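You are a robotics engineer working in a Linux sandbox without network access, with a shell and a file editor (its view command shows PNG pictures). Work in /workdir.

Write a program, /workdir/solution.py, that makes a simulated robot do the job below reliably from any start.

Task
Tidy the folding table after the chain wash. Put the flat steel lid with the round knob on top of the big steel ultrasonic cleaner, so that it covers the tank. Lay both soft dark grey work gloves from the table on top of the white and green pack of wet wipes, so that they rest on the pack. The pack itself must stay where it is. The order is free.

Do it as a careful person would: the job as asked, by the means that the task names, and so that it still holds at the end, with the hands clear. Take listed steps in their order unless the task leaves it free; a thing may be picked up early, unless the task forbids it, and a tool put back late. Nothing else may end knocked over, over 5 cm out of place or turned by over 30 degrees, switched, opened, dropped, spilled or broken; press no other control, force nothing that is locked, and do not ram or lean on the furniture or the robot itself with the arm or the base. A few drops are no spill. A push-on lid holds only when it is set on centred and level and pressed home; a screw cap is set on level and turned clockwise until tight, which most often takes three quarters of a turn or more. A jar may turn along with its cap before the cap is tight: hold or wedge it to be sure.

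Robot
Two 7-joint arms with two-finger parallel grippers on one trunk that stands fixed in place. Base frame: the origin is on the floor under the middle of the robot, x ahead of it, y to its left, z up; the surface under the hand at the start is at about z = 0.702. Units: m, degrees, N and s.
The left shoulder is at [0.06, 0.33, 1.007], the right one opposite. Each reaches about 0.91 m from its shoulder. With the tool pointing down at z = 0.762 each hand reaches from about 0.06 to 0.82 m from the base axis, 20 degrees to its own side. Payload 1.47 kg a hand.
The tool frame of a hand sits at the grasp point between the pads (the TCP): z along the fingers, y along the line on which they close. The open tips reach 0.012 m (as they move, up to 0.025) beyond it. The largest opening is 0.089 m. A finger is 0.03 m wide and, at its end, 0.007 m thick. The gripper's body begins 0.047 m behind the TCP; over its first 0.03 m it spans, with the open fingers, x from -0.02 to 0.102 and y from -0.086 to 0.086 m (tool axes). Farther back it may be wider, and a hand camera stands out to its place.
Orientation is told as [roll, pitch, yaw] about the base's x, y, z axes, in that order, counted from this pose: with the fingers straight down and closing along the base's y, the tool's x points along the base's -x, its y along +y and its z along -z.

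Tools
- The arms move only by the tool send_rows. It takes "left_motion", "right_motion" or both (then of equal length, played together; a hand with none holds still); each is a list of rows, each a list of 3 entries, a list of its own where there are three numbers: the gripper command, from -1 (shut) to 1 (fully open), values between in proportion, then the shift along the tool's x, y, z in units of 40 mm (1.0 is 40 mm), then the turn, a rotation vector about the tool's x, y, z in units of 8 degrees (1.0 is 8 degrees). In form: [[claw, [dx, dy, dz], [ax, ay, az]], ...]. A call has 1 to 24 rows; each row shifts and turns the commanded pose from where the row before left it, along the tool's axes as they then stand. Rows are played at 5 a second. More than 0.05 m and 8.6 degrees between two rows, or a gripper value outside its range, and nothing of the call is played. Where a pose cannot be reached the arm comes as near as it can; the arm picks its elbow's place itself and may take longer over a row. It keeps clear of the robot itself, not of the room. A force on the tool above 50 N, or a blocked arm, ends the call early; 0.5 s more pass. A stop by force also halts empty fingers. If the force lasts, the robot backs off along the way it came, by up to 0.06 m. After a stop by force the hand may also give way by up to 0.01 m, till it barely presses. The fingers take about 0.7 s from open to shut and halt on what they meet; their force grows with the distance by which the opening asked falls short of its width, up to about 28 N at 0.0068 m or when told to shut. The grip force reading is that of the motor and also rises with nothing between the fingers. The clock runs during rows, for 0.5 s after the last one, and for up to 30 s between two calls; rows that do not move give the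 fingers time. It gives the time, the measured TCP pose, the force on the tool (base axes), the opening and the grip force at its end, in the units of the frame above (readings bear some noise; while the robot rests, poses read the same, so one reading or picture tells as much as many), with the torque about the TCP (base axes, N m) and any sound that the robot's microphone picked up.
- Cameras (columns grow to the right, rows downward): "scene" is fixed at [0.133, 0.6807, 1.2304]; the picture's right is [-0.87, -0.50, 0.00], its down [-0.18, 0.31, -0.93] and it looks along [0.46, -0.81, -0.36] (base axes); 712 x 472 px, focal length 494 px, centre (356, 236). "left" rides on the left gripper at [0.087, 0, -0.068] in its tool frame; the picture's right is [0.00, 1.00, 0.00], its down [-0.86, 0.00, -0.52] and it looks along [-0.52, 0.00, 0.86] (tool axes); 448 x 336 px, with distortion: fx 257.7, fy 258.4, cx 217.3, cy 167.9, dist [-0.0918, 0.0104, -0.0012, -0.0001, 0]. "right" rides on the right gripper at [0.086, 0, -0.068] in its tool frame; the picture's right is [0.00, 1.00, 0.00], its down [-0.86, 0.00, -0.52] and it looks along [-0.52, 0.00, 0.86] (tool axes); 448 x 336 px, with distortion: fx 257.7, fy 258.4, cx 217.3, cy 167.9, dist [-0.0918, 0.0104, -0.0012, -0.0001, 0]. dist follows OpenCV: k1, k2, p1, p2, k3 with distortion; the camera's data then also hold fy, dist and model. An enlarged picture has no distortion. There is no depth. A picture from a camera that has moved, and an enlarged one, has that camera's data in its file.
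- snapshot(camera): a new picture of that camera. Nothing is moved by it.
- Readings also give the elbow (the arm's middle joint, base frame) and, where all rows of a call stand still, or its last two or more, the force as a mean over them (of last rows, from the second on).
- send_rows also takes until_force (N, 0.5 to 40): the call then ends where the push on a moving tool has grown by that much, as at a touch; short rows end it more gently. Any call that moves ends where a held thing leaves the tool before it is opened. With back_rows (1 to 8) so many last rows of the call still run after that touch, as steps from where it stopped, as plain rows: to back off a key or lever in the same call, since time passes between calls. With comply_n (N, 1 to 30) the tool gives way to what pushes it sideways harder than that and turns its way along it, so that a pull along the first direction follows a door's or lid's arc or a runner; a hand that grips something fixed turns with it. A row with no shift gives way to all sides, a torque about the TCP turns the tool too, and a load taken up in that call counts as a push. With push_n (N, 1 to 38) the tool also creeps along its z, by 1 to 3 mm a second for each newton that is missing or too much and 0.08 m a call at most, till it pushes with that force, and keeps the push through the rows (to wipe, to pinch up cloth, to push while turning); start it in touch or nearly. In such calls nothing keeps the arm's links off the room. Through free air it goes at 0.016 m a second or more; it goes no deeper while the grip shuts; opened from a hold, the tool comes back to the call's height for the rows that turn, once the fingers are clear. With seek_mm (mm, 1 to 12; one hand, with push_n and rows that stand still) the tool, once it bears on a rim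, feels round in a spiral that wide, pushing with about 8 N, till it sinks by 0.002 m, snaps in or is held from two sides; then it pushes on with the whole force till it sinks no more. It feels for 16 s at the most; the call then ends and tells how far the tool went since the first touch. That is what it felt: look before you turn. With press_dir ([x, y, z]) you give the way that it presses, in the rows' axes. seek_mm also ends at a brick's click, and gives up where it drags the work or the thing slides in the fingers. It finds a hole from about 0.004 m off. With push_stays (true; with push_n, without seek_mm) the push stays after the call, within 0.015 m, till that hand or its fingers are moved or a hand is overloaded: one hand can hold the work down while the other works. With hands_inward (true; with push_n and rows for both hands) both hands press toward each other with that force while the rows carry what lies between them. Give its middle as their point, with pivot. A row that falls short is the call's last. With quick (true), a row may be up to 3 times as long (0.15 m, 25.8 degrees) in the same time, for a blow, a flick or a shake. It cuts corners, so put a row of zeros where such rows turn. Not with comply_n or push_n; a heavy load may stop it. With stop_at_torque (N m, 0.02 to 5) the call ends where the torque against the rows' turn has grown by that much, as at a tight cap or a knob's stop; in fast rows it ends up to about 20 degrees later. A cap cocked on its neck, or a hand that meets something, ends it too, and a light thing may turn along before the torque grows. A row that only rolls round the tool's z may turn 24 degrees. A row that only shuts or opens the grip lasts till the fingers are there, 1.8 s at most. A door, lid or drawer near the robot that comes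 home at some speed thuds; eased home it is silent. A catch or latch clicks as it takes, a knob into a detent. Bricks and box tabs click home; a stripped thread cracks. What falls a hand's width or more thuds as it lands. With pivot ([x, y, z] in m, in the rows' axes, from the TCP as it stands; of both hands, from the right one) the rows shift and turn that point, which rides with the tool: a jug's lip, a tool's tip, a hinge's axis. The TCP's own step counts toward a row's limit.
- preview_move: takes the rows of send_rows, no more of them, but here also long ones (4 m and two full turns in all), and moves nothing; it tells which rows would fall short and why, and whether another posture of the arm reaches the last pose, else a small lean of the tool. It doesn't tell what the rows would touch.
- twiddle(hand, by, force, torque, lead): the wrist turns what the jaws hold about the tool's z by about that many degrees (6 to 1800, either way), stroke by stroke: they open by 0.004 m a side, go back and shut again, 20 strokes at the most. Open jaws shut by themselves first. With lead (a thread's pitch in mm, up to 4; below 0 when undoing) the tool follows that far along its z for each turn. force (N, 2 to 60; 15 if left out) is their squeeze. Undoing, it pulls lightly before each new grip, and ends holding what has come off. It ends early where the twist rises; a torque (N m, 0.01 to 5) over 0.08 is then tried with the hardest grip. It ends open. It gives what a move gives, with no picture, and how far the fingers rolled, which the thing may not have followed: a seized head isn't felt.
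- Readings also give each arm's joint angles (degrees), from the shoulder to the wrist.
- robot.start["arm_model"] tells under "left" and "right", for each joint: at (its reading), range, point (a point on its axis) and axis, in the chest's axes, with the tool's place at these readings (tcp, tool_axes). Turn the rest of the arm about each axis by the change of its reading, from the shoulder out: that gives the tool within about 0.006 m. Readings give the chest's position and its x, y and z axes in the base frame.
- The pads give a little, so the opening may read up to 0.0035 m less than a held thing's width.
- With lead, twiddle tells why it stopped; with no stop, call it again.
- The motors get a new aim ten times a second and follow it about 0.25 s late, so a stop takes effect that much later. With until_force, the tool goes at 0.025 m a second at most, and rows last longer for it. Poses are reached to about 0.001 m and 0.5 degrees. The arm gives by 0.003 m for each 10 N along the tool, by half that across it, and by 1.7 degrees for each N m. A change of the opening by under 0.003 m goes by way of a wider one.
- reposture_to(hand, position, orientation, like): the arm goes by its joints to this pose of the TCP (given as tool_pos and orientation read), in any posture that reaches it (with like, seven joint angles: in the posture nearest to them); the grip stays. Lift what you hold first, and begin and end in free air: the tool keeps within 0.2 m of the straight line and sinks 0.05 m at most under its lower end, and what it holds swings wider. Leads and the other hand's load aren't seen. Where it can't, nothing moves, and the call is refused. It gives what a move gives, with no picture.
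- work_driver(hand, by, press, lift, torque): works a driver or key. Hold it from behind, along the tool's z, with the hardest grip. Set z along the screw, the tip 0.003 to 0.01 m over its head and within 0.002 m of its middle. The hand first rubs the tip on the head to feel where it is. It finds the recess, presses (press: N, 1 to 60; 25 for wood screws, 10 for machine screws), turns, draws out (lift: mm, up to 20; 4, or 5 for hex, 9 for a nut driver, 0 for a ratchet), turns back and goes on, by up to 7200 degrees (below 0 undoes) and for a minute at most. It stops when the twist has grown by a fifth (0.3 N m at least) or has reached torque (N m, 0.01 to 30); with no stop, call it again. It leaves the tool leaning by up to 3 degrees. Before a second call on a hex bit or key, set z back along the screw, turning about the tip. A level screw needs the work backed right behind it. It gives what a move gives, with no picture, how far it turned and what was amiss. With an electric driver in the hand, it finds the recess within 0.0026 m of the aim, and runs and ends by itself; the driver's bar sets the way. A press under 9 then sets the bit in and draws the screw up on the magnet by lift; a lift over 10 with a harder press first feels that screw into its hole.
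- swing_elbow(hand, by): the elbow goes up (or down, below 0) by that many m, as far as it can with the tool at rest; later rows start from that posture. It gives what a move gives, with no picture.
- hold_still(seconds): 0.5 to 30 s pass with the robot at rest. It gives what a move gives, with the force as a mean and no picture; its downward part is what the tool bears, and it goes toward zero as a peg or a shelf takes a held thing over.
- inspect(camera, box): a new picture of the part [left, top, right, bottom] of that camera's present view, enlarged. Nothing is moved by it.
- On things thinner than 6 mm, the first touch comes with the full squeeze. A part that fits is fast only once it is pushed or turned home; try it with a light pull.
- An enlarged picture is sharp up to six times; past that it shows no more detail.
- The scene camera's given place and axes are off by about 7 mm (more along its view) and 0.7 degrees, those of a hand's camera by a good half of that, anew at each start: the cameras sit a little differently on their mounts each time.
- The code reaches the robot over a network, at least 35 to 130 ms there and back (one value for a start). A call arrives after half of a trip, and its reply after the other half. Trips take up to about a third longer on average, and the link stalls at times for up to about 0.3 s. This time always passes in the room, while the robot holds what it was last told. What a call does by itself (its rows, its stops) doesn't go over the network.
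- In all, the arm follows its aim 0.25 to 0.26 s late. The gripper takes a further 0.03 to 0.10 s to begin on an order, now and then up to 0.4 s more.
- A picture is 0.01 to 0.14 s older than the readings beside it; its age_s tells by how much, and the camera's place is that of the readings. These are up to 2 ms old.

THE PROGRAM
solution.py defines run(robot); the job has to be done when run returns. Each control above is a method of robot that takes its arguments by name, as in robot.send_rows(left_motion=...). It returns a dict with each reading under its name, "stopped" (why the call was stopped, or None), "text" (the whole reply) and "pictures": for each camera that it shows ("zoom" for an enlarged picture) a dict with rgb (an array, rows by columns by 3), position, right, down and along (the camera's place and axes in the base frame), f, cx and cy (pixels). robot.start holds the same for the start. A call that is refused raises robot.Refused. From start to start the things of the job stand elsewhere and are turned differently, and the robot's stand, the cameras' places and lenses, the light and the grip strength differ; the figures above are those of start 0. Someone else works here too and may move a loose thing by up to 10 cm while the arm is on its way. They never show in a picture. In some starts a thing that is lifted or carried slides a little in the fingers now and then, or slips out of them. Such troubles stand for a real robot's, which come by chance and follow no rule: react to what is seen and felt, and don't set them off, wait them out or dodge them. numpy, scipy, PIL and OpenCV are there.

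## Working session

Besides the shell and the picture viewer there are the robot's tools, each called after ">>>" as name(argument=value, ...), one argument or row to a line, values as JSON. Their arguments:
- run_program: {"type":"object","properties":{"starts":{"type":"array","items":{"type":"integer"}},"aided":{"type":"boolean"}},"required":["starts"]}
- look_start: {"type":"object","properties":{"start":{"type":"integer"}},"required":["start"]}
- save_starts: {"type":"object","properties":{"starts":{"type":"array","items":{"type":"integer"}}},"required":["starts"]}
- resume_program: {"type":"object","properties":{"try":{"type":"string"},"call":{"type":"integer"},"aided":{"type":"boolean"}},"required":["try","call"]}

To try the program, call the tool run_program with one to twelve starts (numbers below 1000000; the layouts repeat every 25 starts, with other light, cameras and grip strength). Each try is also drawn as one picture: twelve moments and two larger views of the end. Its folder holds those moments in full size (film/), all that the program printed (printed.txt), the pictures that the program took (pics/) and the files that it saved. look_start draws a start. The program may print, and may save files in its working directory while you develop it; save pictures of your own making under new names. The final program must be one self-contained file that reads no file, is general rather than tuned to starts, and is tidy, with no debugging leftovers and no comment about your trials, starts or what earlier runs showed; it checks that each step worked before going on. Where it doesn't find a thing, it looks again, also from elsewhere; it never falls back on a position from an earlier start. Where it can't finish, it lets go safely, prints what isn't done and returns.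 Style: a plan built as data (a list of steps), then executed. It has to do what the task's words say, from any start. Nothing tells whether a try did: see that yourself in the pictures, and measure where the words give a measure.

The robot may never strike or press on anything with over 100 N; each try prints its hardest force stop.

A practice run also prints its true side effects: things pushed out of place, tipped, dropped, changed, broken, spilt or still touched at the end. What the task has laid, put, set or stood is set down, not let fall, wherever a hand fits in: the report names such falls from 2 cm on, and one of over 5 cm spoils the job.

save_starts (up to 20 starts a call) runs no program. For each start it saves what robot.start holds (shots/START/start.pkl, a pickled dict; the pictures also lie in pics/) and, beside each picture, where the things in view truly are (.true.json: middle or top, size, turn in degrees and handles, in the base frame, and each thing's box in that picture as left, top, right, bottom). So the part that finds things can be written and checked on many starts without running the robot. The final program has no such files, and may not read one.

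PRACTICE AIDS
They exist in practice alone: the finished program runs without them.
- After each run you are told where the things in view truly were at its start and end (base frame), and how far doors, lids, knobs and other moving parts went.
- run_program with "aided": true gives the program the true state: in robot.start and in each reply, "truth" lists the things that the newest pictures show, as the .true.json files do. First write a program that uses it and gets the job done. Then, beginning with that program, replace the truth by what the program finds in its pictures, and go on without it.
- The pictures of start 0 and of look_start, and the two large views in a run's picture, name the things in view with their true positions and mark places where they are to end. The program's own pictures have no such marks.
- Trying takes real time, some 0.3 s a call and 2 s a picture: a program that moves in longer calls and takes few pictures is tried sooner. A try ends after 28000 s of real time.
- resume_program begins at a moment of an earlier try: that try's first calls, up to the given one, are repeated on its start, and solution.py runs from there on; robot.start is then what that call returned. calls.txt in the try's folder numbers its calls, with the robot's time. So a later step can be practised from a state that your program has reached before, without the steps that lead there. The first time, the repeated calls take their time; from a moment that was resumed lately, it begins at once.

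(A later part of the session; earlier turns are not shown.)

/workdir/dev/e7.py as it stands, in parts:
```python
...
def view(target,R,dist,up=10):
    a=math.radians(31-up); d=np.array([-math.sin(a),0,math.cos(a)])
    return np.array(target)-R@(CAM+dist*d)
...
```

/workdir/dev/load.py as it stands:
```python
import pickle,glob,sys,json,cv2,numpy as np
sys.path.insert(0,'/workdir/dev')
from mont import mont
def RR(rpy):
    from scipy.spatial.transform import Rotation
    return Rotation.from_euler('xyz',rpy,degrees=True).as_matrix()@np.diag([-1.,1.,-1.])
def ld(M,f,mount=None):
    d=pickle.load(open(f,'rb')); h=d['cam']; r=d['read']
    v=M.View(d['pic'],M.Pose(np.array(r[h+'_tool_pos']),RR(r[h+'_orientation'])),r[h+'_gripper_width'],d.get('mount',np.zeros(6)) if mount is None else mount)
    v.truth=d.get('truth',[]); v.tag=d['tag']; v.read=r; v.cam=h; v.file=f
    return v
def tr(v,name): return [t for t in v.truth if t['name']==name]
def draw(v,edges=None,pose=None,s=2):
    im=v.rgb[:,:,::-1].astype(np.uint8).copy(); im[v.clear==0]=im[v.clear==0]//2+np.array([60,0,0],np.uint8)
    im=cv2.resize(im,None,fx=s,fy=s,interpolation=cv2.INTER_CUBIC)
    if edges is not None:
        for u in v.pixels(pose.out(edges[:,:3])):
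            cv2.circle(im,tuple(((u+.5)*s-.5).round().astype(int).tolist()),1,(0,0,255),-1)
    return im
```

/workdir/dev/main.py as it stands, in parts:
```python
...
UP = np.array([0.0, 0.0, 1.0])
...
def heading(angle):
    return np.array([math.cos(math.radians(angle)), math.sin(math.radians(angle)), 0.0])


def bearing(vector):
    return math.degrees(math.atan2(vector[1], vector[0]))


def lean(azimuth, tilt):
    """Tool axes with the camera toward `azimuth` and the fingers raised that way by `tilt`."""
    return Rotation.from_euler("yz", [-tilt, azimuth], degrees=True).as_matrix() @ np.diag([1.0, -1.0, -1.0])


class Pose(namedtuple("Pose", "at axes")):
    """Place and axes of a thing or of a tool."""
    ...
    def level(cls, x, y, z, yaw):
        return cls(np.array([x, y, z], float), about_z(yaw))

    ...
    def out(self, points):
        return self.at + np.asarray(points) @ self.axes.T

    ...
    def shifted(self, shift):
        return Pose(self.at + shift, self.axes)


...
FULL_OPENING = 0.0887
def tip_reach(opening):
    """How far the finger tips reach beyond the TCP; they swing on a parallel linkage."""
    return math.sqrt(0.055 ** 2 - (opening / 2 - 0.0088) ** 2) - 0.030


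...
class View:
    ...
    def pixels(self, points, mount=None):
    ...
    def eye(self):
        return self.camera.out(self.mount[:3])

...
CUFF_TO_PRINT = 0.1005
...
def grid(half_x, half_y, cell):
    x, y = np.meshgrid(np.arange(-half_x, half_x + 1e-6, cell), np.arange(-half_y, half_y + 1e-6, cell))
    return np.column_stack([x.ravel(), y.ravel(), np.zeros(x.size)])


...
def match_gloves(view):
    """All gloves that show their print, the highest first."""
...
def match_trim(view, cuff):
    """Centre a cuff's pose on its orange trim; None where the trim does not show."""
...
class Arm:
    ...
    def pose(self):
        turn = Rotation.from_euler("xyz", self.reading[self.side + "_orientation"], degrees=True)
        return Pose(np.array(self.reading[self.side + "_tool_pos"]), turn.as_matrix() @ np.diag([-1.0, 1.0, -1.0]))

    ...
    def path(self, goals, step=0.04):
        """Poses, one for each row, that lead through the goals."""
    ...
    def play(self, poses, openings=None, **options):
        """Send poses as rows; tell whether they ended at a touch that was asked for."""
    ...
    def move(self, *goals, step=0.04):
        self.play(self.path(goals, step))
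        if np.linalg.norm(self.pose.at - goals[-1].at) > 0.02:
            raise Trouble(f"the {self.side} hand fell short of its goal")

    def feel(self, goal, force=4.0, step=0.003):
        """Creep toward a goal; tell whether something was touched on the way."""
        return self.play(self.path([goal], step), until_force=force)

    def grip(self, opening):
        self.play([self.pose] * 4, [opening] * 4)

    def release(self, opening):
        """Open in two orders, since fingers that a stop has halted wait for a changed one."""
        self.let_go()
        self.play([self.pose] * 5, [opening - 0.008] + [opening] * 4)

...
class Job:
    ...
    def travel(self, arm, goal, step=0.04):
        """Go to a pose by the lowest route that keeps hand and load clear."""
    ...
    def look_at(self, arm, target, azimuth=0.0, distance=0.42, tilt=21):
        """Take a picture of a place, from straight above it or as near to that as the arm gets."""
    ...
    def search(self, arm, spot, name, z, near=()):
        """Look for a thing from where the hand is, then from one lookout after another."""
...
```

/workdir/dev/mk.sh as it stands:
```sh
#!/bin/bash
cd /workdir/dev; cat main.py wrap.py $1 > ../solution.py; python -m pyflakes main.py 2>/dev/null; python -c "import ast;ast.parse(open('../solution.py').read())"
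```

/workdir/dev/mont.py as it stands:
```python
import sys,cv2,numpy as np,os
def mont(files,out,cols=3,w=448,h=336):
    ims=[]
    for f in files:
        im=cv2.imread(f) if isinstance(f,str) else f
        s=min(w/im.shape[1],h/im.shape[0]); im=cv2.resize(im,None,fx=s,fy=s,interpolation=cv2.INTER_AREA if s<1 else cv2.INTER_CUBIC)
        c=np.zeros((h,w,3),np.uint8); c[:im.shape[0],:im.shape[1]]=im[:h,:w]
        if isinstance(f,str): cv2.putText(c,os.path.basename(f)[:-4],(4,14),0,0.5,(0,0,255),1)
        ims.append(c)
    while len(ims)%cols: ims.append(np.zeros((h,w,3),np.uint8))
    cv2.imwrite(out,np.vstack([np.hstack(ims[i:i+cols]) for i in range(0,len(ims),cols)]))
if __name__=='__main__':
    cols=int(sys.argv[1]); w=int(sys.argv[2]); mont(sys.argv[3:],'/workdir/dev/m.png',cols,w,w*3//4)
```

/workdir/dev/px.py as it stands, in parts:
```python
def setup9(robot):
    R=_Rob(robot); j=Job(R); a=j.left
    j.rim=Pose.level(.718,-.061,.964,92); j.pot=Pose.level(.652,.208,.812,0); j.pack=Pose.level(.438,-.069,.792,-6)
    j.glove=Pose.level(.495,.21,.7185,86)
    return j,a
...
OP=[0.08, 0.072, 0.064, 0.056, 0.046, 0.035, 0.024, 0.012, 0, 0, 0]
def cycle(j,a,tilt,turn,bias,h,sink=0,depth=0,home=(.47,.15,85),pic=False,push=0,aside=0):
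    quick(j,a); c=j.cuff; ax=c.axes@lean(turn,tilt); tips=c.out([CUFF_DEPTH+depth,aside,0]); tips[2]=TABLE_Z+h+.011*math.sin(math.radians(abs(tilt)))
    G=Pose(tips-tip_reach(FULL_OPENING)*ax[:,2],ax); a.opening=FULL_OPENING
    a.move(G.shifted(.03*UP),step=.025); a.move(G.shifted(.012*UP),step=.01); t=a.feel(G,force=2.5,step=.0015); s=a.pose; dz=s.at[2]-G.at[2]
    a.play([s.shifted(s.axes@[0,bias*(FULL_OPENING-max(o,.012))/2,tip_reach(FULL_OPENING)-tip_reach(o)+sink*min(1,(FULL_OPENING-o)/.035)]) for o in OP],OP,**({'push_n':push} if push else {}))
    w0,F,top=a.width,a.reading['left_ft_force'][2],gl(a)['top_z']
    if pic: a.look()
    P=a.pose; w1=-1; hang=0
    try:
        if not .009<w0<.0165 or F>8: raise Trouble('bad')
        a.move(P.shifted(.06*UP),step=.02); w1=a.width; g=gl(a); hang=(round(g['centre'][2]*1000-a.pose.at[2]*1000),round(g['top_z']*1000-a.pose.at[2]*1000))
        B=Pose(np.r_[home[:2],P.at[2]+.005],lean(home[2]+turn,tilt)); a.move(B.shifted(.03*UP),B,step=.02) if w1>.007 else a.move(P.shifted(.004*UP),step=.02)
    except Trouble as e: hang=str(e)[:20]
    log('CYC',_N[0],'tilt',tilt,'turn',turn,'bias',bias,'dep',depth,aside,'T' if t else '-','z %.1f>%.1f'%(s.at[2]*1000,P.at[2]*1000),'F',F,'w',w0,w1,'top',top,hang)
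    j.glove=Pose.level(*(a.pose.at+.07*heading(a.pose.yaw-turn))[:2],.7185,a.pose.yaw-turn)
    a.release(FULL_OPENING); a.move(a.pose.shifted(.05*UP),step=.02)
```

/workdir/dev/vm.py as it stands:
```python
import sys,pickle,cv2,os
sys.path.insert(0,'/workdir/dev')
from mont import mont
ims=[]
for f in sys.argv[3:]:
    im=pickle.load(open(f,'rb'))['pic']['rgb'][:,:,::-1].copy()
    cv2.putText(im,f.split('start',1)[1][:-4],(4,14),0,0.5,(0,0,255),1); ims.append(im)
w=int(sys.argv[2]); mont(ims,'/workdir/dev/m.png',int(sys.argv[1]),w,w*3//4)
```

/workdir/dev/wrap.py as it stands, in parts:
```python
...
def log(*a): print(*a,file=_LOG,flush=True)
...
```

>>> resume_program(
  try="021_start9",
  call=56,
  aided=true,
)

```text
start 9: the program crashed; ended at 355 s after 133 calls; force stops 1, the hardest at 50 N; side effects: none; picture: runs/027_start9/film.png
truly, at the start (base frame, m): steel lid middle [0.608, -0.349, 0.716], turned -90.0 degrees; cleaner rim top [0.718, -0.061, 0.964], turned -88.0 degrees; work glove middle [0.506, 0.204, 0.726]; wet wipes pack middle [0.436, -0.07, 0.744], turned -6.0 degrees; work glove middle [0.501, 0.212, 0.71]; wipes flap middle [0.445, -0.06, 0.791], turned to -0.0 degrees (shut 0.0, open 150.0); wire dipping basket middle [0.655, 0.209, 0.97], turned -90.0 degrees; time button middle [0.635, -0.125, 0.802], slid to -0.0 (shut 0.0, open 0.002); run button middle [0.634, -0.088, 0.802], slid to -0.0 (shut 0.0, open 0.002); temperature button middle [0.632, -0.031, 0.802], slid to -0.0 (shut 0.0, open 0.002); length of bicycle chain middle [0.456, -0.2, 0.705], turned 0.0 degrees; heat button middle [0.631, 0.007, 0.802], slid to -0.0 (shut 0.0, open 0.002); three chain link middle [0.482, -0.2, 0.705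], turned to -0.0 degrees (shut 0.0, open 80.0); twenty-four chain link middle [0.469, -0.247, 0.705], turned to -0.0 degrees (shut 0.0, open 80.0); five chain link middle [0.507, -0.2, 0.705], turned to -0.0 degrees (shut 0.0, open 80.0)
truly, at the end (base frame, m): steel lid middle [0.718, -0.062, 0.977], turned 1.0 degrees; cleaner rim top [0.718, -0.061, 0.964], turned -88.0 degrees; work glove middle [0.346, 0.21, 0.709]; wet wipes pack middle [0.436, -0.07, 0.744], turned -6.0 degrees; work glove middle [0.488, 0.237, 0.71]; melter power button middle [0.575, 0.149, 0.735], slid to -0.0 (shut 0.0, open 0.002); cooler button middle [0.6, 0.123, 0.733], slid to -0.0 (shut 0.0, open 0.002); wax melter middle [0.666, 0.208, 0.89], turned -89.0 degrees; dome lid middle [0.657, 0.209, 0.833], turned -89.0 degrees; heat button middle [0.631, 0.007, 0.802], slid to -0.0 (shut 0.0, open 0.002); wire dipping basket middle [0.657, 0.209, 0.97], turned -90.0 degrees; wipes flap middle [0.445, -0.06, 0.791], turned to -0.0 degrees (shut 0.0, open 150.0); temperature button middle [0.632, -0.031, 0.802], slid to -0.0 (shut 0.0, open 0.002); ultrasonic cleaner middle [0.719, -0.079, 0.833], turned -88.0 degrees; five chain link middle [0.507, -0.2, 0.705], turned to -0.0 degrees (shut 0.0, open 80.0); three chain link middle [0.482, -0.2, 0.705], turned to -0.0 degrees (shut 0.0, open 80.0)
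truly, parts that move: wipes flap turns from 0 (shut) to 150 (open) degrees: -0 at the start, -0 to -0 on the way, -0 at the end; time button slides from 0 (shut) to 2 (open) mm: -0 at the start, -0 to -0 on the way, -0 at the end; run button slides from 0 (shut) to 2 (open) mm: -0 at the start, -0 to -0 on the way, -0 at the end; temperature button slides from 0 (shut) to 2 (open) mm: -0 at the start, -0 to -0 on the way, -0 at the end; heat button slides from 0 (shut) to 2 (open) mm: -0 at the start, -0 to -0 on the way, -0 at the end; three chain link turns from 0 (shut) to 80 (open) degrees: -0 at the start, -0 to -0 on the way, -0 at the end; twenty-four chain link turns from 0 (shut) to 80 (open) degrees: -0 at the start, -0 to -0 on the way, -0 at the end; five chain link turns from 0 (shut) to 80 (open) degrees: -0 at the start, -0 to -0 on the way, -0 at the end
Traceback (most recent call last):
  File "solution.py", line 1191, in run
    pin(j,a,near._replace(at=near.at+[.012*bias,.005,-.017]),.7185,.697,'B',0); near=put(a,x,.132,.749)
    ~~~^^^^^^^^^^^^^^^^^^^^^^^^^^^^^^^^^^^^^^^^^^^^^^^^^^^^^^^^^^^^^^^^^^^^^^^
  File "solution.py", line 1182, in pin
    return pin(j,a,Pose(np.r_[(P.at+.063*heading(P.yaw))[:2],z],g.axes),z,tz,prof,0,tilt,depth)
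  File "solution.py", line 1182, in pin
    return pin(j,a,Pose(np.r_[(P.at+.063*heading(P.yaw))[:2],z],g.axes),z,tz,prof,0,tilt,depth)
  File "solution.py", line 1173, in pin
    G=Pose(tips-tip_reach(FULL_OPENING)*ax[:,2],ax); a.move(G.shifted(.02*UP),step=.025); t=a.feel(G,force=2.5,step=.002); s=a.pose
                                                     ~~~~~~^^^^^^^^^^^^^^^^^^^^^^^^^^^^^
  File "solution.py", line 553, in move
    self.play(self.path(goals, step))
    ~~~~~~~~~^^^^^^^^^^^^^^^^^^^^^^^^
  File "solution.py", line 549, in play
    raise Trouble(stopped)
<run_path>.Trouble: stopped in row 6 (left hand): the force on the tool passed its limit at 50 N (the readings are from after the stop); the commanded pose is now the measured one
```

```bash
cd /workdir/dev; grep -E "^CYC 0.735" ../runs/027_start9/log.txt | cut -d' ' -f3- | sed 's/, /,/g' | sort -s -k1,1; grep -E "^CYC 0.718" ../runs/027_start9/log.txt | awk '{printf "%s/%s/%s%s ",$7,$9,$11,$NF=="BAD"?"BAD":""}'
```

```text
A -1 - dz -1.2 F 1.8 w 0.0131 0.0124 [0.76,0.72] 
B 1 - dz 0.6 F 11.6 w 0.0088 0.0088 [0.79,0.72] BAD
B 0 - dz 0.0 F 12.4 w 0.0082 0.0082 [0.782,0.72] BAD
B 0 - dz 0.9 F -0.2 w 0.0122 0.0122 [0.76,0.72] 
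B -1 - dz -1.2 F 2.3 w 0.0129 0.0129 [0.763,0.72] 
C -1 - dz 0.6 F 1.4 w 0.013 0.0125 [0.757,0.721] 
D 1 - dz 1.7 F 1.2 w 0.0123 0.0121 [0.758,0.72] 
5.4/-0.5/0.0125 5.2/0.1/0.013 13.5/14.5/0.0072BAD 5.4/-0.8/0.0128 10.0/-0.6/0.0121 16.0/12.7/0.0052BAD 14.1/12.6/0.0009BAD 
```

```bash
cd /workdir/dev; grep -E "^CYC|pic " ../runs/027_start9/log.txt | sed 's/, /,/g' | cut -c1-110; R=/workdir/runs/027_start9; python vm.py 4 336 $R/v0[1-9]_*.pkl $R/v1[0-5]_*.pkl
```

```text
  pic 1 look_at 
CYC 0.735 A -1 - dz -1.2 F 1.8 w 0.0131 0.0124 [0.76,0.72] 
  pic 2 look_at 
CYC 0.7185 B 0 T dz 5.4 F -0.5 w 0.0125 0.0125 [0.738] 
  pic 3 look_at 
CYC 0.735 B 1 - dz 0.6 F 11.6 w 0.0088 0.0088 [0.79,0.72] BAD
  pic 4 look_at 
CYC 0.735 B 0 - dz 0.0 F 12.4 w 0.0082 0.0082 [0.782,0.72] BAD
  pic 5 look_at 
CYC 0.735 B 0 - dz 0.9 F -0.2 w 0.0122 0.0122 [0.76,0.72] 
  pic 6 look_at 
CYC 0.7185 B 0 T dz 5.2 F 0.1 w 0.013 0.0122 [0.743] 
  pic 7 look_at 
CYC 0.735 C -1 - dz 0.6 F 1.4 w 0.013 0.0125 [0.757,0.721] 
  pic 8 look_at 
CYC 0.7185 B 0 T dz 13.5 F 14.5 w 0.0072 0.0072 [0.746] BAD
  pic 9 look_at 
CYC 0.7185 B 0 T dz 5.4 F -0.8 w 0.0128 0.0128 [0.736] 
  pic 10 look_at 
CYC 0.735 D 1 - dz 1.7 F 1.2 w 0.0123 0.0121 [0.758,0.72] 
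  pic 11 look_at 
CYC 0.7185 B 0 T dz 10.0 F -0.6 w 0.0121 0.0121 [0.743] 
  pic 12 look_at 
CYC 0.735 B -1 - dz -1.2 F 2.3 w 0.0129 0.0129 [0.763,0.72] 
  pic 13 look_at 
CYC 0.7185 B 0 T dz 16.0 F 12.7 w 0.0052 0.0052 [0.739] BAD
  pic 14 look_at 
CYC 0.7185 B 0 T dz 14.1 F 12.6 w 0.0009 0.0009 [0.768] BAD
  pic 15 look_at 
```

View /workdir/dev/m.png

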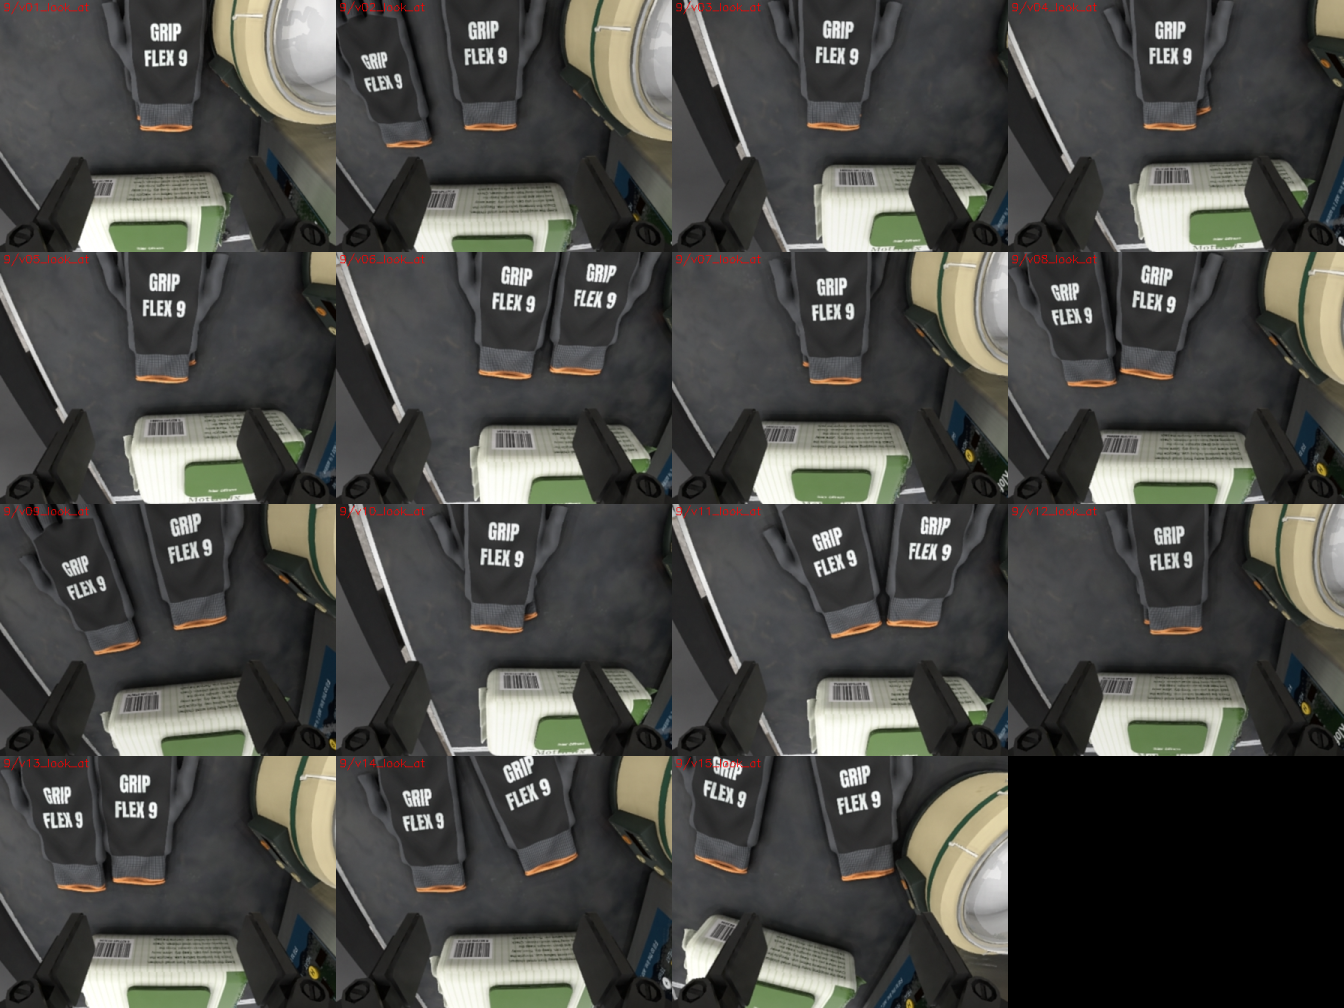

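```bash
cd /workdir/dev; cat > px2.py <<'E'
HOME=np.array([.43,.115])
def see(j,a,near):
    v=j.look_at(a,near.out([-.045,0,0]),near.yaw,.23,2); g=match_gloves(v)[0]
    g=Pose(v.eye+(g.at-v.eye)*(.735-v.eye[2])/(g.at[2]-v.eye[2]),g.axes)
    c=Pose(g.out([-CUFF_TO_PRINT,0,0]),g.axes); return g,match_trim(v,c) or c
def drag(j,a,c,shift):
    P=Pose(c.out([.05,0,0])-tip_reach(0)*-UP,lean(c.yaw,0)); a.grip(0); j.travel(a,P.shifted(.015*UP),step=.025); a.feel(P.shifted(-.012*UP),force=2,step=.001)
    h=a.pose; a.play([h,h,*a.path([h.shifted(shift)],.005)],push_n=5); a.move(a.pose.shifted(.05*UP),step=.02)
def test(j,a,c,tz,tilt,depth,prof,bias):
    up,sink,lag={'A':(0,0,0),'B':(0,0,1),'C':(.003,.005,1),'D':(0,.003,1)}[prof]
    ax=c.axes@lean(0,tilt); tips=c.out([depth,0,0]); tips[2]=tz+up+.011*math.sin(math.radians(abs(tilt)))
    G=Pose(tips-tip_reach(FULL_OPENING)*ax[:,2],ax); j.travel(a,G.shifted(.025*UP),step=.025); t=a.feel(G,force=2.5,step=.002); s=a.pose
    O=OP if prof=='A' else [.083,.078,.073,.068,.063,.057,.05,.042,.033,.023,.012,0,0,0]; L=([FULL_OPENING]*lag+O)[:len(O)]
    a.play([s.shifted(s.axes@[0,bias*(FULL_OPENING-max(o,.012))/2,tip_reach(FULL_OPENING)-tip_reach(o)+sink*np.clip((.08-o)/.025,0,1)]) for o in L],O)
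    gs=lambda: sorted([t for t in a.reading['truth'] if t['name']=='work glove'],key=lambda t:-t['top_z'])
    w0,F=a.width,a.reading['left_ft_force'][2]; P=a.pose; tops=[round(x['top_z']*1000) for x in gs()]
    a.move(P.shifted(.045*UP),step=.02); w1=a.width; after=[round(x['top_z']*1000) for x in gs()]
    log('CYC',(tz,tilt,depth,prof),bias,'T%.0f'%((s.at[2]-G.at[2])*1000) if t else '-','F',F,'w',w0,w1,tops,after)
    low=[x for x in gs() if x['centre'][2]<.716]; B=Pose(np.r_[s.at[:2],P.at[2]+.004],s.axes)
    if low:
        C=np.array(low[0]['corners']); m=C[np.argsort(C[:,1])[:2]].mean(0); d=bearing(C.mean(0)-m)+2
        B=Pose(np.r_[(m+(depth-.008)*heading(d)+.003*heading(d-90))[:2],.748],lean(d,tilt)); a.move(B.shifted(.04*UP),step=.02)
    a.feel(B,force=2.5); near=Pose.level(*(a.pose.at+.065*heading(a.pose.yaw))[:2],.735,a.pose.yaw)
    a.release(FULL_OPENING); a.move(a.pose.shifted(.05*UP),step=.02); return near
def run(robot):
    j,a=setup9(robot); near=Pose.level(.507,.2,.735,81.5); a.mount=np.array([-1.8,3.0,2.1,-9.5,-3.6,8.4])/1000
    for k in range(N):
        try:
            g,c=see(j,a,near); d=np.r_[HOME-c.at[:2],0]
            if np.linalg.norm(d)>.03: drag(j,a,c,d); g,c=see(j,a,g.shifted(d))
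            near=g; near=test(j,a,c,*V[(k//2)%len(V)],(-1,1)[k%2])
        except Exception as e: log('X',k,repr(e)[:80]); return
E
cat > px3.py <<'E'
V=[(.7185,0,.038,'A'),(.7185,0,.030,'A'),(.7145,0,.034,'A'),(.7185,8,.030,'A'),(.7185,0,.034,'C'),(.7115,0,.034,'A')]; N=48
E
./mk.sh "px.py px2.py px3.py"
```

```text
(no output)
```

>>> resume_program(
  try="021_start9",
  call=56,
  aided=true,
)

```text
start 9: the program ran to its end; ended at 356 s after 128 calls; force stops 0; side effects: none; picture: runs/028_start9/film.png
truly, at the start (base frame, m): steel lid middle [0.608, -0.349, 0.716], turned -90.0 degrees; cleaner rim top [0.718, -0.061, 0.964], turned -88.0 degrees; work glove middle [0.506, 0.204, 0.726]; wet wipes pack middle [0.436, -0.07, 0.744], turned -6.0 degrees; work glove middle [0.501, 0.212, 0.71]; wipes flap middle [0.445, -0.06, 0.791], turned to -0.0 degrees (shut 0.0, open 150.0); wire dipping basket middle [0.655, 0.209, 0.97], turned -90.0 degrees; time button middle [0.635, -0.125, 0.802], slid to -0.0 (shut 0.0, open 0.002); run button middle [0.634, -0.088, 0.802], slid to -0.0 (shut 0.0, open 0.002); temperature button middle [0.632, -0.031, 0.802], slid to -0.0 (shut 0.0, open 0.002); length of bicycle chain middle [0.456, -0.2, 0.705], turned 0.0 degrees; heat button middle [0.631, 0.007, 0.802], slid to -0.0 (shut 0.0, open 0.002); three chain link middle [0.482, -0.2, 0.705], turned to -0.0 degrees (shut 0.0, open 80.0); twenty-four chain link middle [0.469, -0.247, 0.705], turned to -0.0 degrees (shut 0.0, open 80.0); five chain link middle [0.507, -0.2, 0.705], turned to -0.0 degrees (shut 0.0, open 80.0)
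truly, at the end (base frame, m): steel lid middle [0.718, -0.062, 0.977], turned 1.0 degrees; cleaner rim top [0.718, -0.061, 0.964], turned -88.0 degrees; work glove middle [0.469, 0.207, 0.713]; wet wipes pack middle [0.436, -0.07, 0.744], turned -6.0 degrees; work glove middle [0.504, 0.328, 0.709]; melter power button middle [0.572, 0.151, 0.735], slid to -0.0 (shut 0.0, open 0.002); hotter button middle [0.596, 0.124, 0.765], slid to -0.0 (shut 0.0, open 0.002); cooler button middle [0.596, 0.124, 0.733], slid to -0.0 (shut 0.0, open 0.002); wipes flap middle [0.445, -0.06, 0.791], turned to -0.0 degrees (shut 0.0, open 150.0); wax melter middle [0.664, 0.208, 0.89], turned -90.0 degrees; dome lid middle [0.655, 0.209, 0.833], turned -90.0 degrees; heat button middle [0.631, 0.007, 0.802], slid to -0.0 (shut 0.0, open 0.002); temperature button middle [0.632, -0.031, 0.802], slid to -0.0 (shut 0.0, open 0.002); wire dipping basket middle [0.655, 0.209, 0.97], turned -90.0 degrees; run button middle [0.634, -0.088, 0.802], slid to -0.0 (shut 0.0, open 0.002); time button middle [0.635, -0.125, 0.802], slid to -0.0 (shut 0.0, open 0.002)
truly, parts that move: wipes flap turns from 0 (shut) to 150 (open) degrees: -0 at the start, -0 to -0 on the way, -0 at the end; time button slides from 0 (shut) to 2 (open) mm: -0 at the start, -0 to -0 on the way, -0 at the end; run button slides from 0 (shut) to 2 (open) mm: -0 at the start, -0 to -0 on the way, -0 at the end; temperature button slides from 0 (shut) to 2 (open) mm: -0 at the start, -0 to -0 on the way, -0 at the end; heat button slides from 0 (shut) to 2 (open) mm: -0 at the start, -0 to -0 on the way, -0 at the end; three chain link turns from 0 (shut) to 80 (open) degrees: -0 at the start, -0 to -0 on the way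, -0 at the end; twenty-four chain link turns from 0 (shut) to 80 (open) degrees: -0 at the start, -0 to -0 on the way, -0 at the end; five chain link turns from 0 (shut) to 80 (open) degrees: -0 at the start, -0 to -0 on the way, -0 at the end
```

```bash
cd /workdir/dev; grep -E "^CYC|^X" ../runs/028_start9/log.txt | sed 's/, /,/g;s/CYC //' | sort -s -k1,1
```

```text
(0.7145,0,0.034,'A') -1 - F -0.3 w 0.0132 0.0126 [759,720] [803,720]
(0.7145,0,0.034,'A') 1 - F 4.0 w 0.0013 0.0009 [740,720] [788,720]
(0.7185,0,0.03,'A') -1 - F 1.8 w 0.013 0.0126 [761,720] [807,720]
(0.7185,0,0.03,'A') 1 - F -0.1 w 0.0127 0.0127 [760,720] [805,720]
(0.7185,0,0.038,'A') -1 - F 1.8 w 0.0132 0.013 [759,721] [804,720]
(0.7185,0,0.038,'A') 1 - F 12.8 w 0.0087 0.0078 [780,720] [785,720]
(0.7185,8,0.03,'A') -1 - F 1.3 w 0.0013 0.0 [734,719] [734,719]
(0.7185,8,0.03,'A') 1 - F -0.1 w 0.0 0.0 [734,719] [734,719]
X 8 Trouble('stopped in row 3 (left hand): the held thing left the tool; the command
```

```bash
cd /workdir/dev; cat > t18.py <<'E'
import main as M, glob, re, numpy as np, sys
from load import *
def cover(view,pack):
    spots=M.grid(*(M.PACK_HALF-0.008),0.003)
    px=view.pixels(pack.out(spots+0.008*M.UP))
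    rgb=cv2.remap(cv2.GaussianBlur(view.rgb,(0,0),1),px[None].astype(np.float32),None,cv2.INTER_LINEAR)[0]
    r,g,b=rgb.T; white=np.percentile(rgb.min(axis=1),92)
    green=(g>1.12*r)&(g>1.25*b)
    return np.mean((rgb.max(axis=1)<0.6*white)&~green),white
for d in sys.argv[1:]:
    out=[]
    for f in sorted(glob.glob(d+'/v*gloves_are*.pkl'),key=lambda f:int(re.search(r'/v(\d+)_',f).group(1)))[:4]:
        v=ld(M,f); p=tr(v,'wet wipes pack')[0]; P=M.Pose.level(*p['centre'][:2],M.PACK_Z,p['yaw'])
        n=sum(t['centre'][2]>.76 for t in tr(v,'work glove')); c,w=cover(v,P); out.append('%d:%.2f(%d)'%(n,c,w))
    print(d[8:],*out)
E
python t18.py ../runs/01[34]_* ../runs/021_*
```

```text
013_start0
013_start1
013_start2
014_start22 0:0.02(244) 0:0.01(254) 0:0.01(254) 0:0.02(243)
014_start7 0:0.03(236) 0:0.03(227) 0:0.04(251) 0:0.03(244)
021_start10 0:0.03(243) 0:0.03(245) 1:0.54(244) 2:0.70(178)
021_start5 0:0.02(254) 1:0.55(253) 2:0.47(129) 2:0.46(139)
021_start6 0:0.04(246) 1:0.56(254) 2:0.56(176)
021_start7 0:0.01(252) 1:0.51(253) 2:0.75(196)
021_start8 0:0.04(254) 1:0.55(254) 2:0.60(177)
021_start9 0:0.02(240) 1:0.55(246) 2:0.60(195) 2:0.60(208)
```

```bash
cd /workdir/dev; sed -i 's/rgb.max(axis=1)<0.6\*white/rgb.mean(axis=1)<135/; s/green=(g>1.12\*r)&(g>1.25\*b)/green=(g>1.12*r)\&(g>1.25*b)\&(g>45)/' t18.py; sed -i "s#/v\*gloves_are\*.pkl#/v*gloves_*.pkl#" t18.py; python t18.py ../runs/01[34]_* ../runs/021_*; ls ../runs/013_start1 | sed -n 20,45p | tr '\n' ' '
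```

```text
013_start0
013_start1
013_start2
014_start22 0:0.01(244) 0:0.01(254) 0:0.01(254) 0:0.01(243)
014_start7 0:0.03(236) 0:0.04(227) 0:0.03(251) 0:0.02(244)
021_start10 0:0.03(243) 0:0.02(245) 1:0.53(244) 2:0.85(178)
021_start5 0:0.02(254) 1:0.54(253) 2:0.84(129) 2:0.82(139)
021_start6 0:0.03(246) 1:0.55(254) 2:0.83(176)
021_start7 0:0.01(252) 1:0.50(253) 2:0.84(196)
021_start8 0:0.02(254) 1:0.54(254) 2:0.86(177)
021_start9 0:0.02(240) 1:0.55(246) 2:0.65(195) 2:0.63(208)
v13_grasp_lid.pkl v14_carry_lid.pkl v15_seat_lid.pkl v16_seat_lid.pkl v17_check_lid.pkl v18_calibrate_left_camera.pkl v19_calibrate_left_camera.pkl v20_find_pot.pkl v21_find_pot.pkl v22_find_pot.pkl v23_count_gloves.pkl v24_find_glove.pkl v25_find_glove.pkl v26_find_glove.pkl v27_grasp_glove.pkl v28_check_gloves.pkl v29_find_glove.pkl v30_find_glove.pkl v31_find_glove.pkl v32_grasp_glove.pkl v33_check_gloves.pkl v34_find_glove.pkl v35_find_glove.pkl v36_find_glove.pkl v37_find_glove.pkl v38_find_glove.pkl 
```

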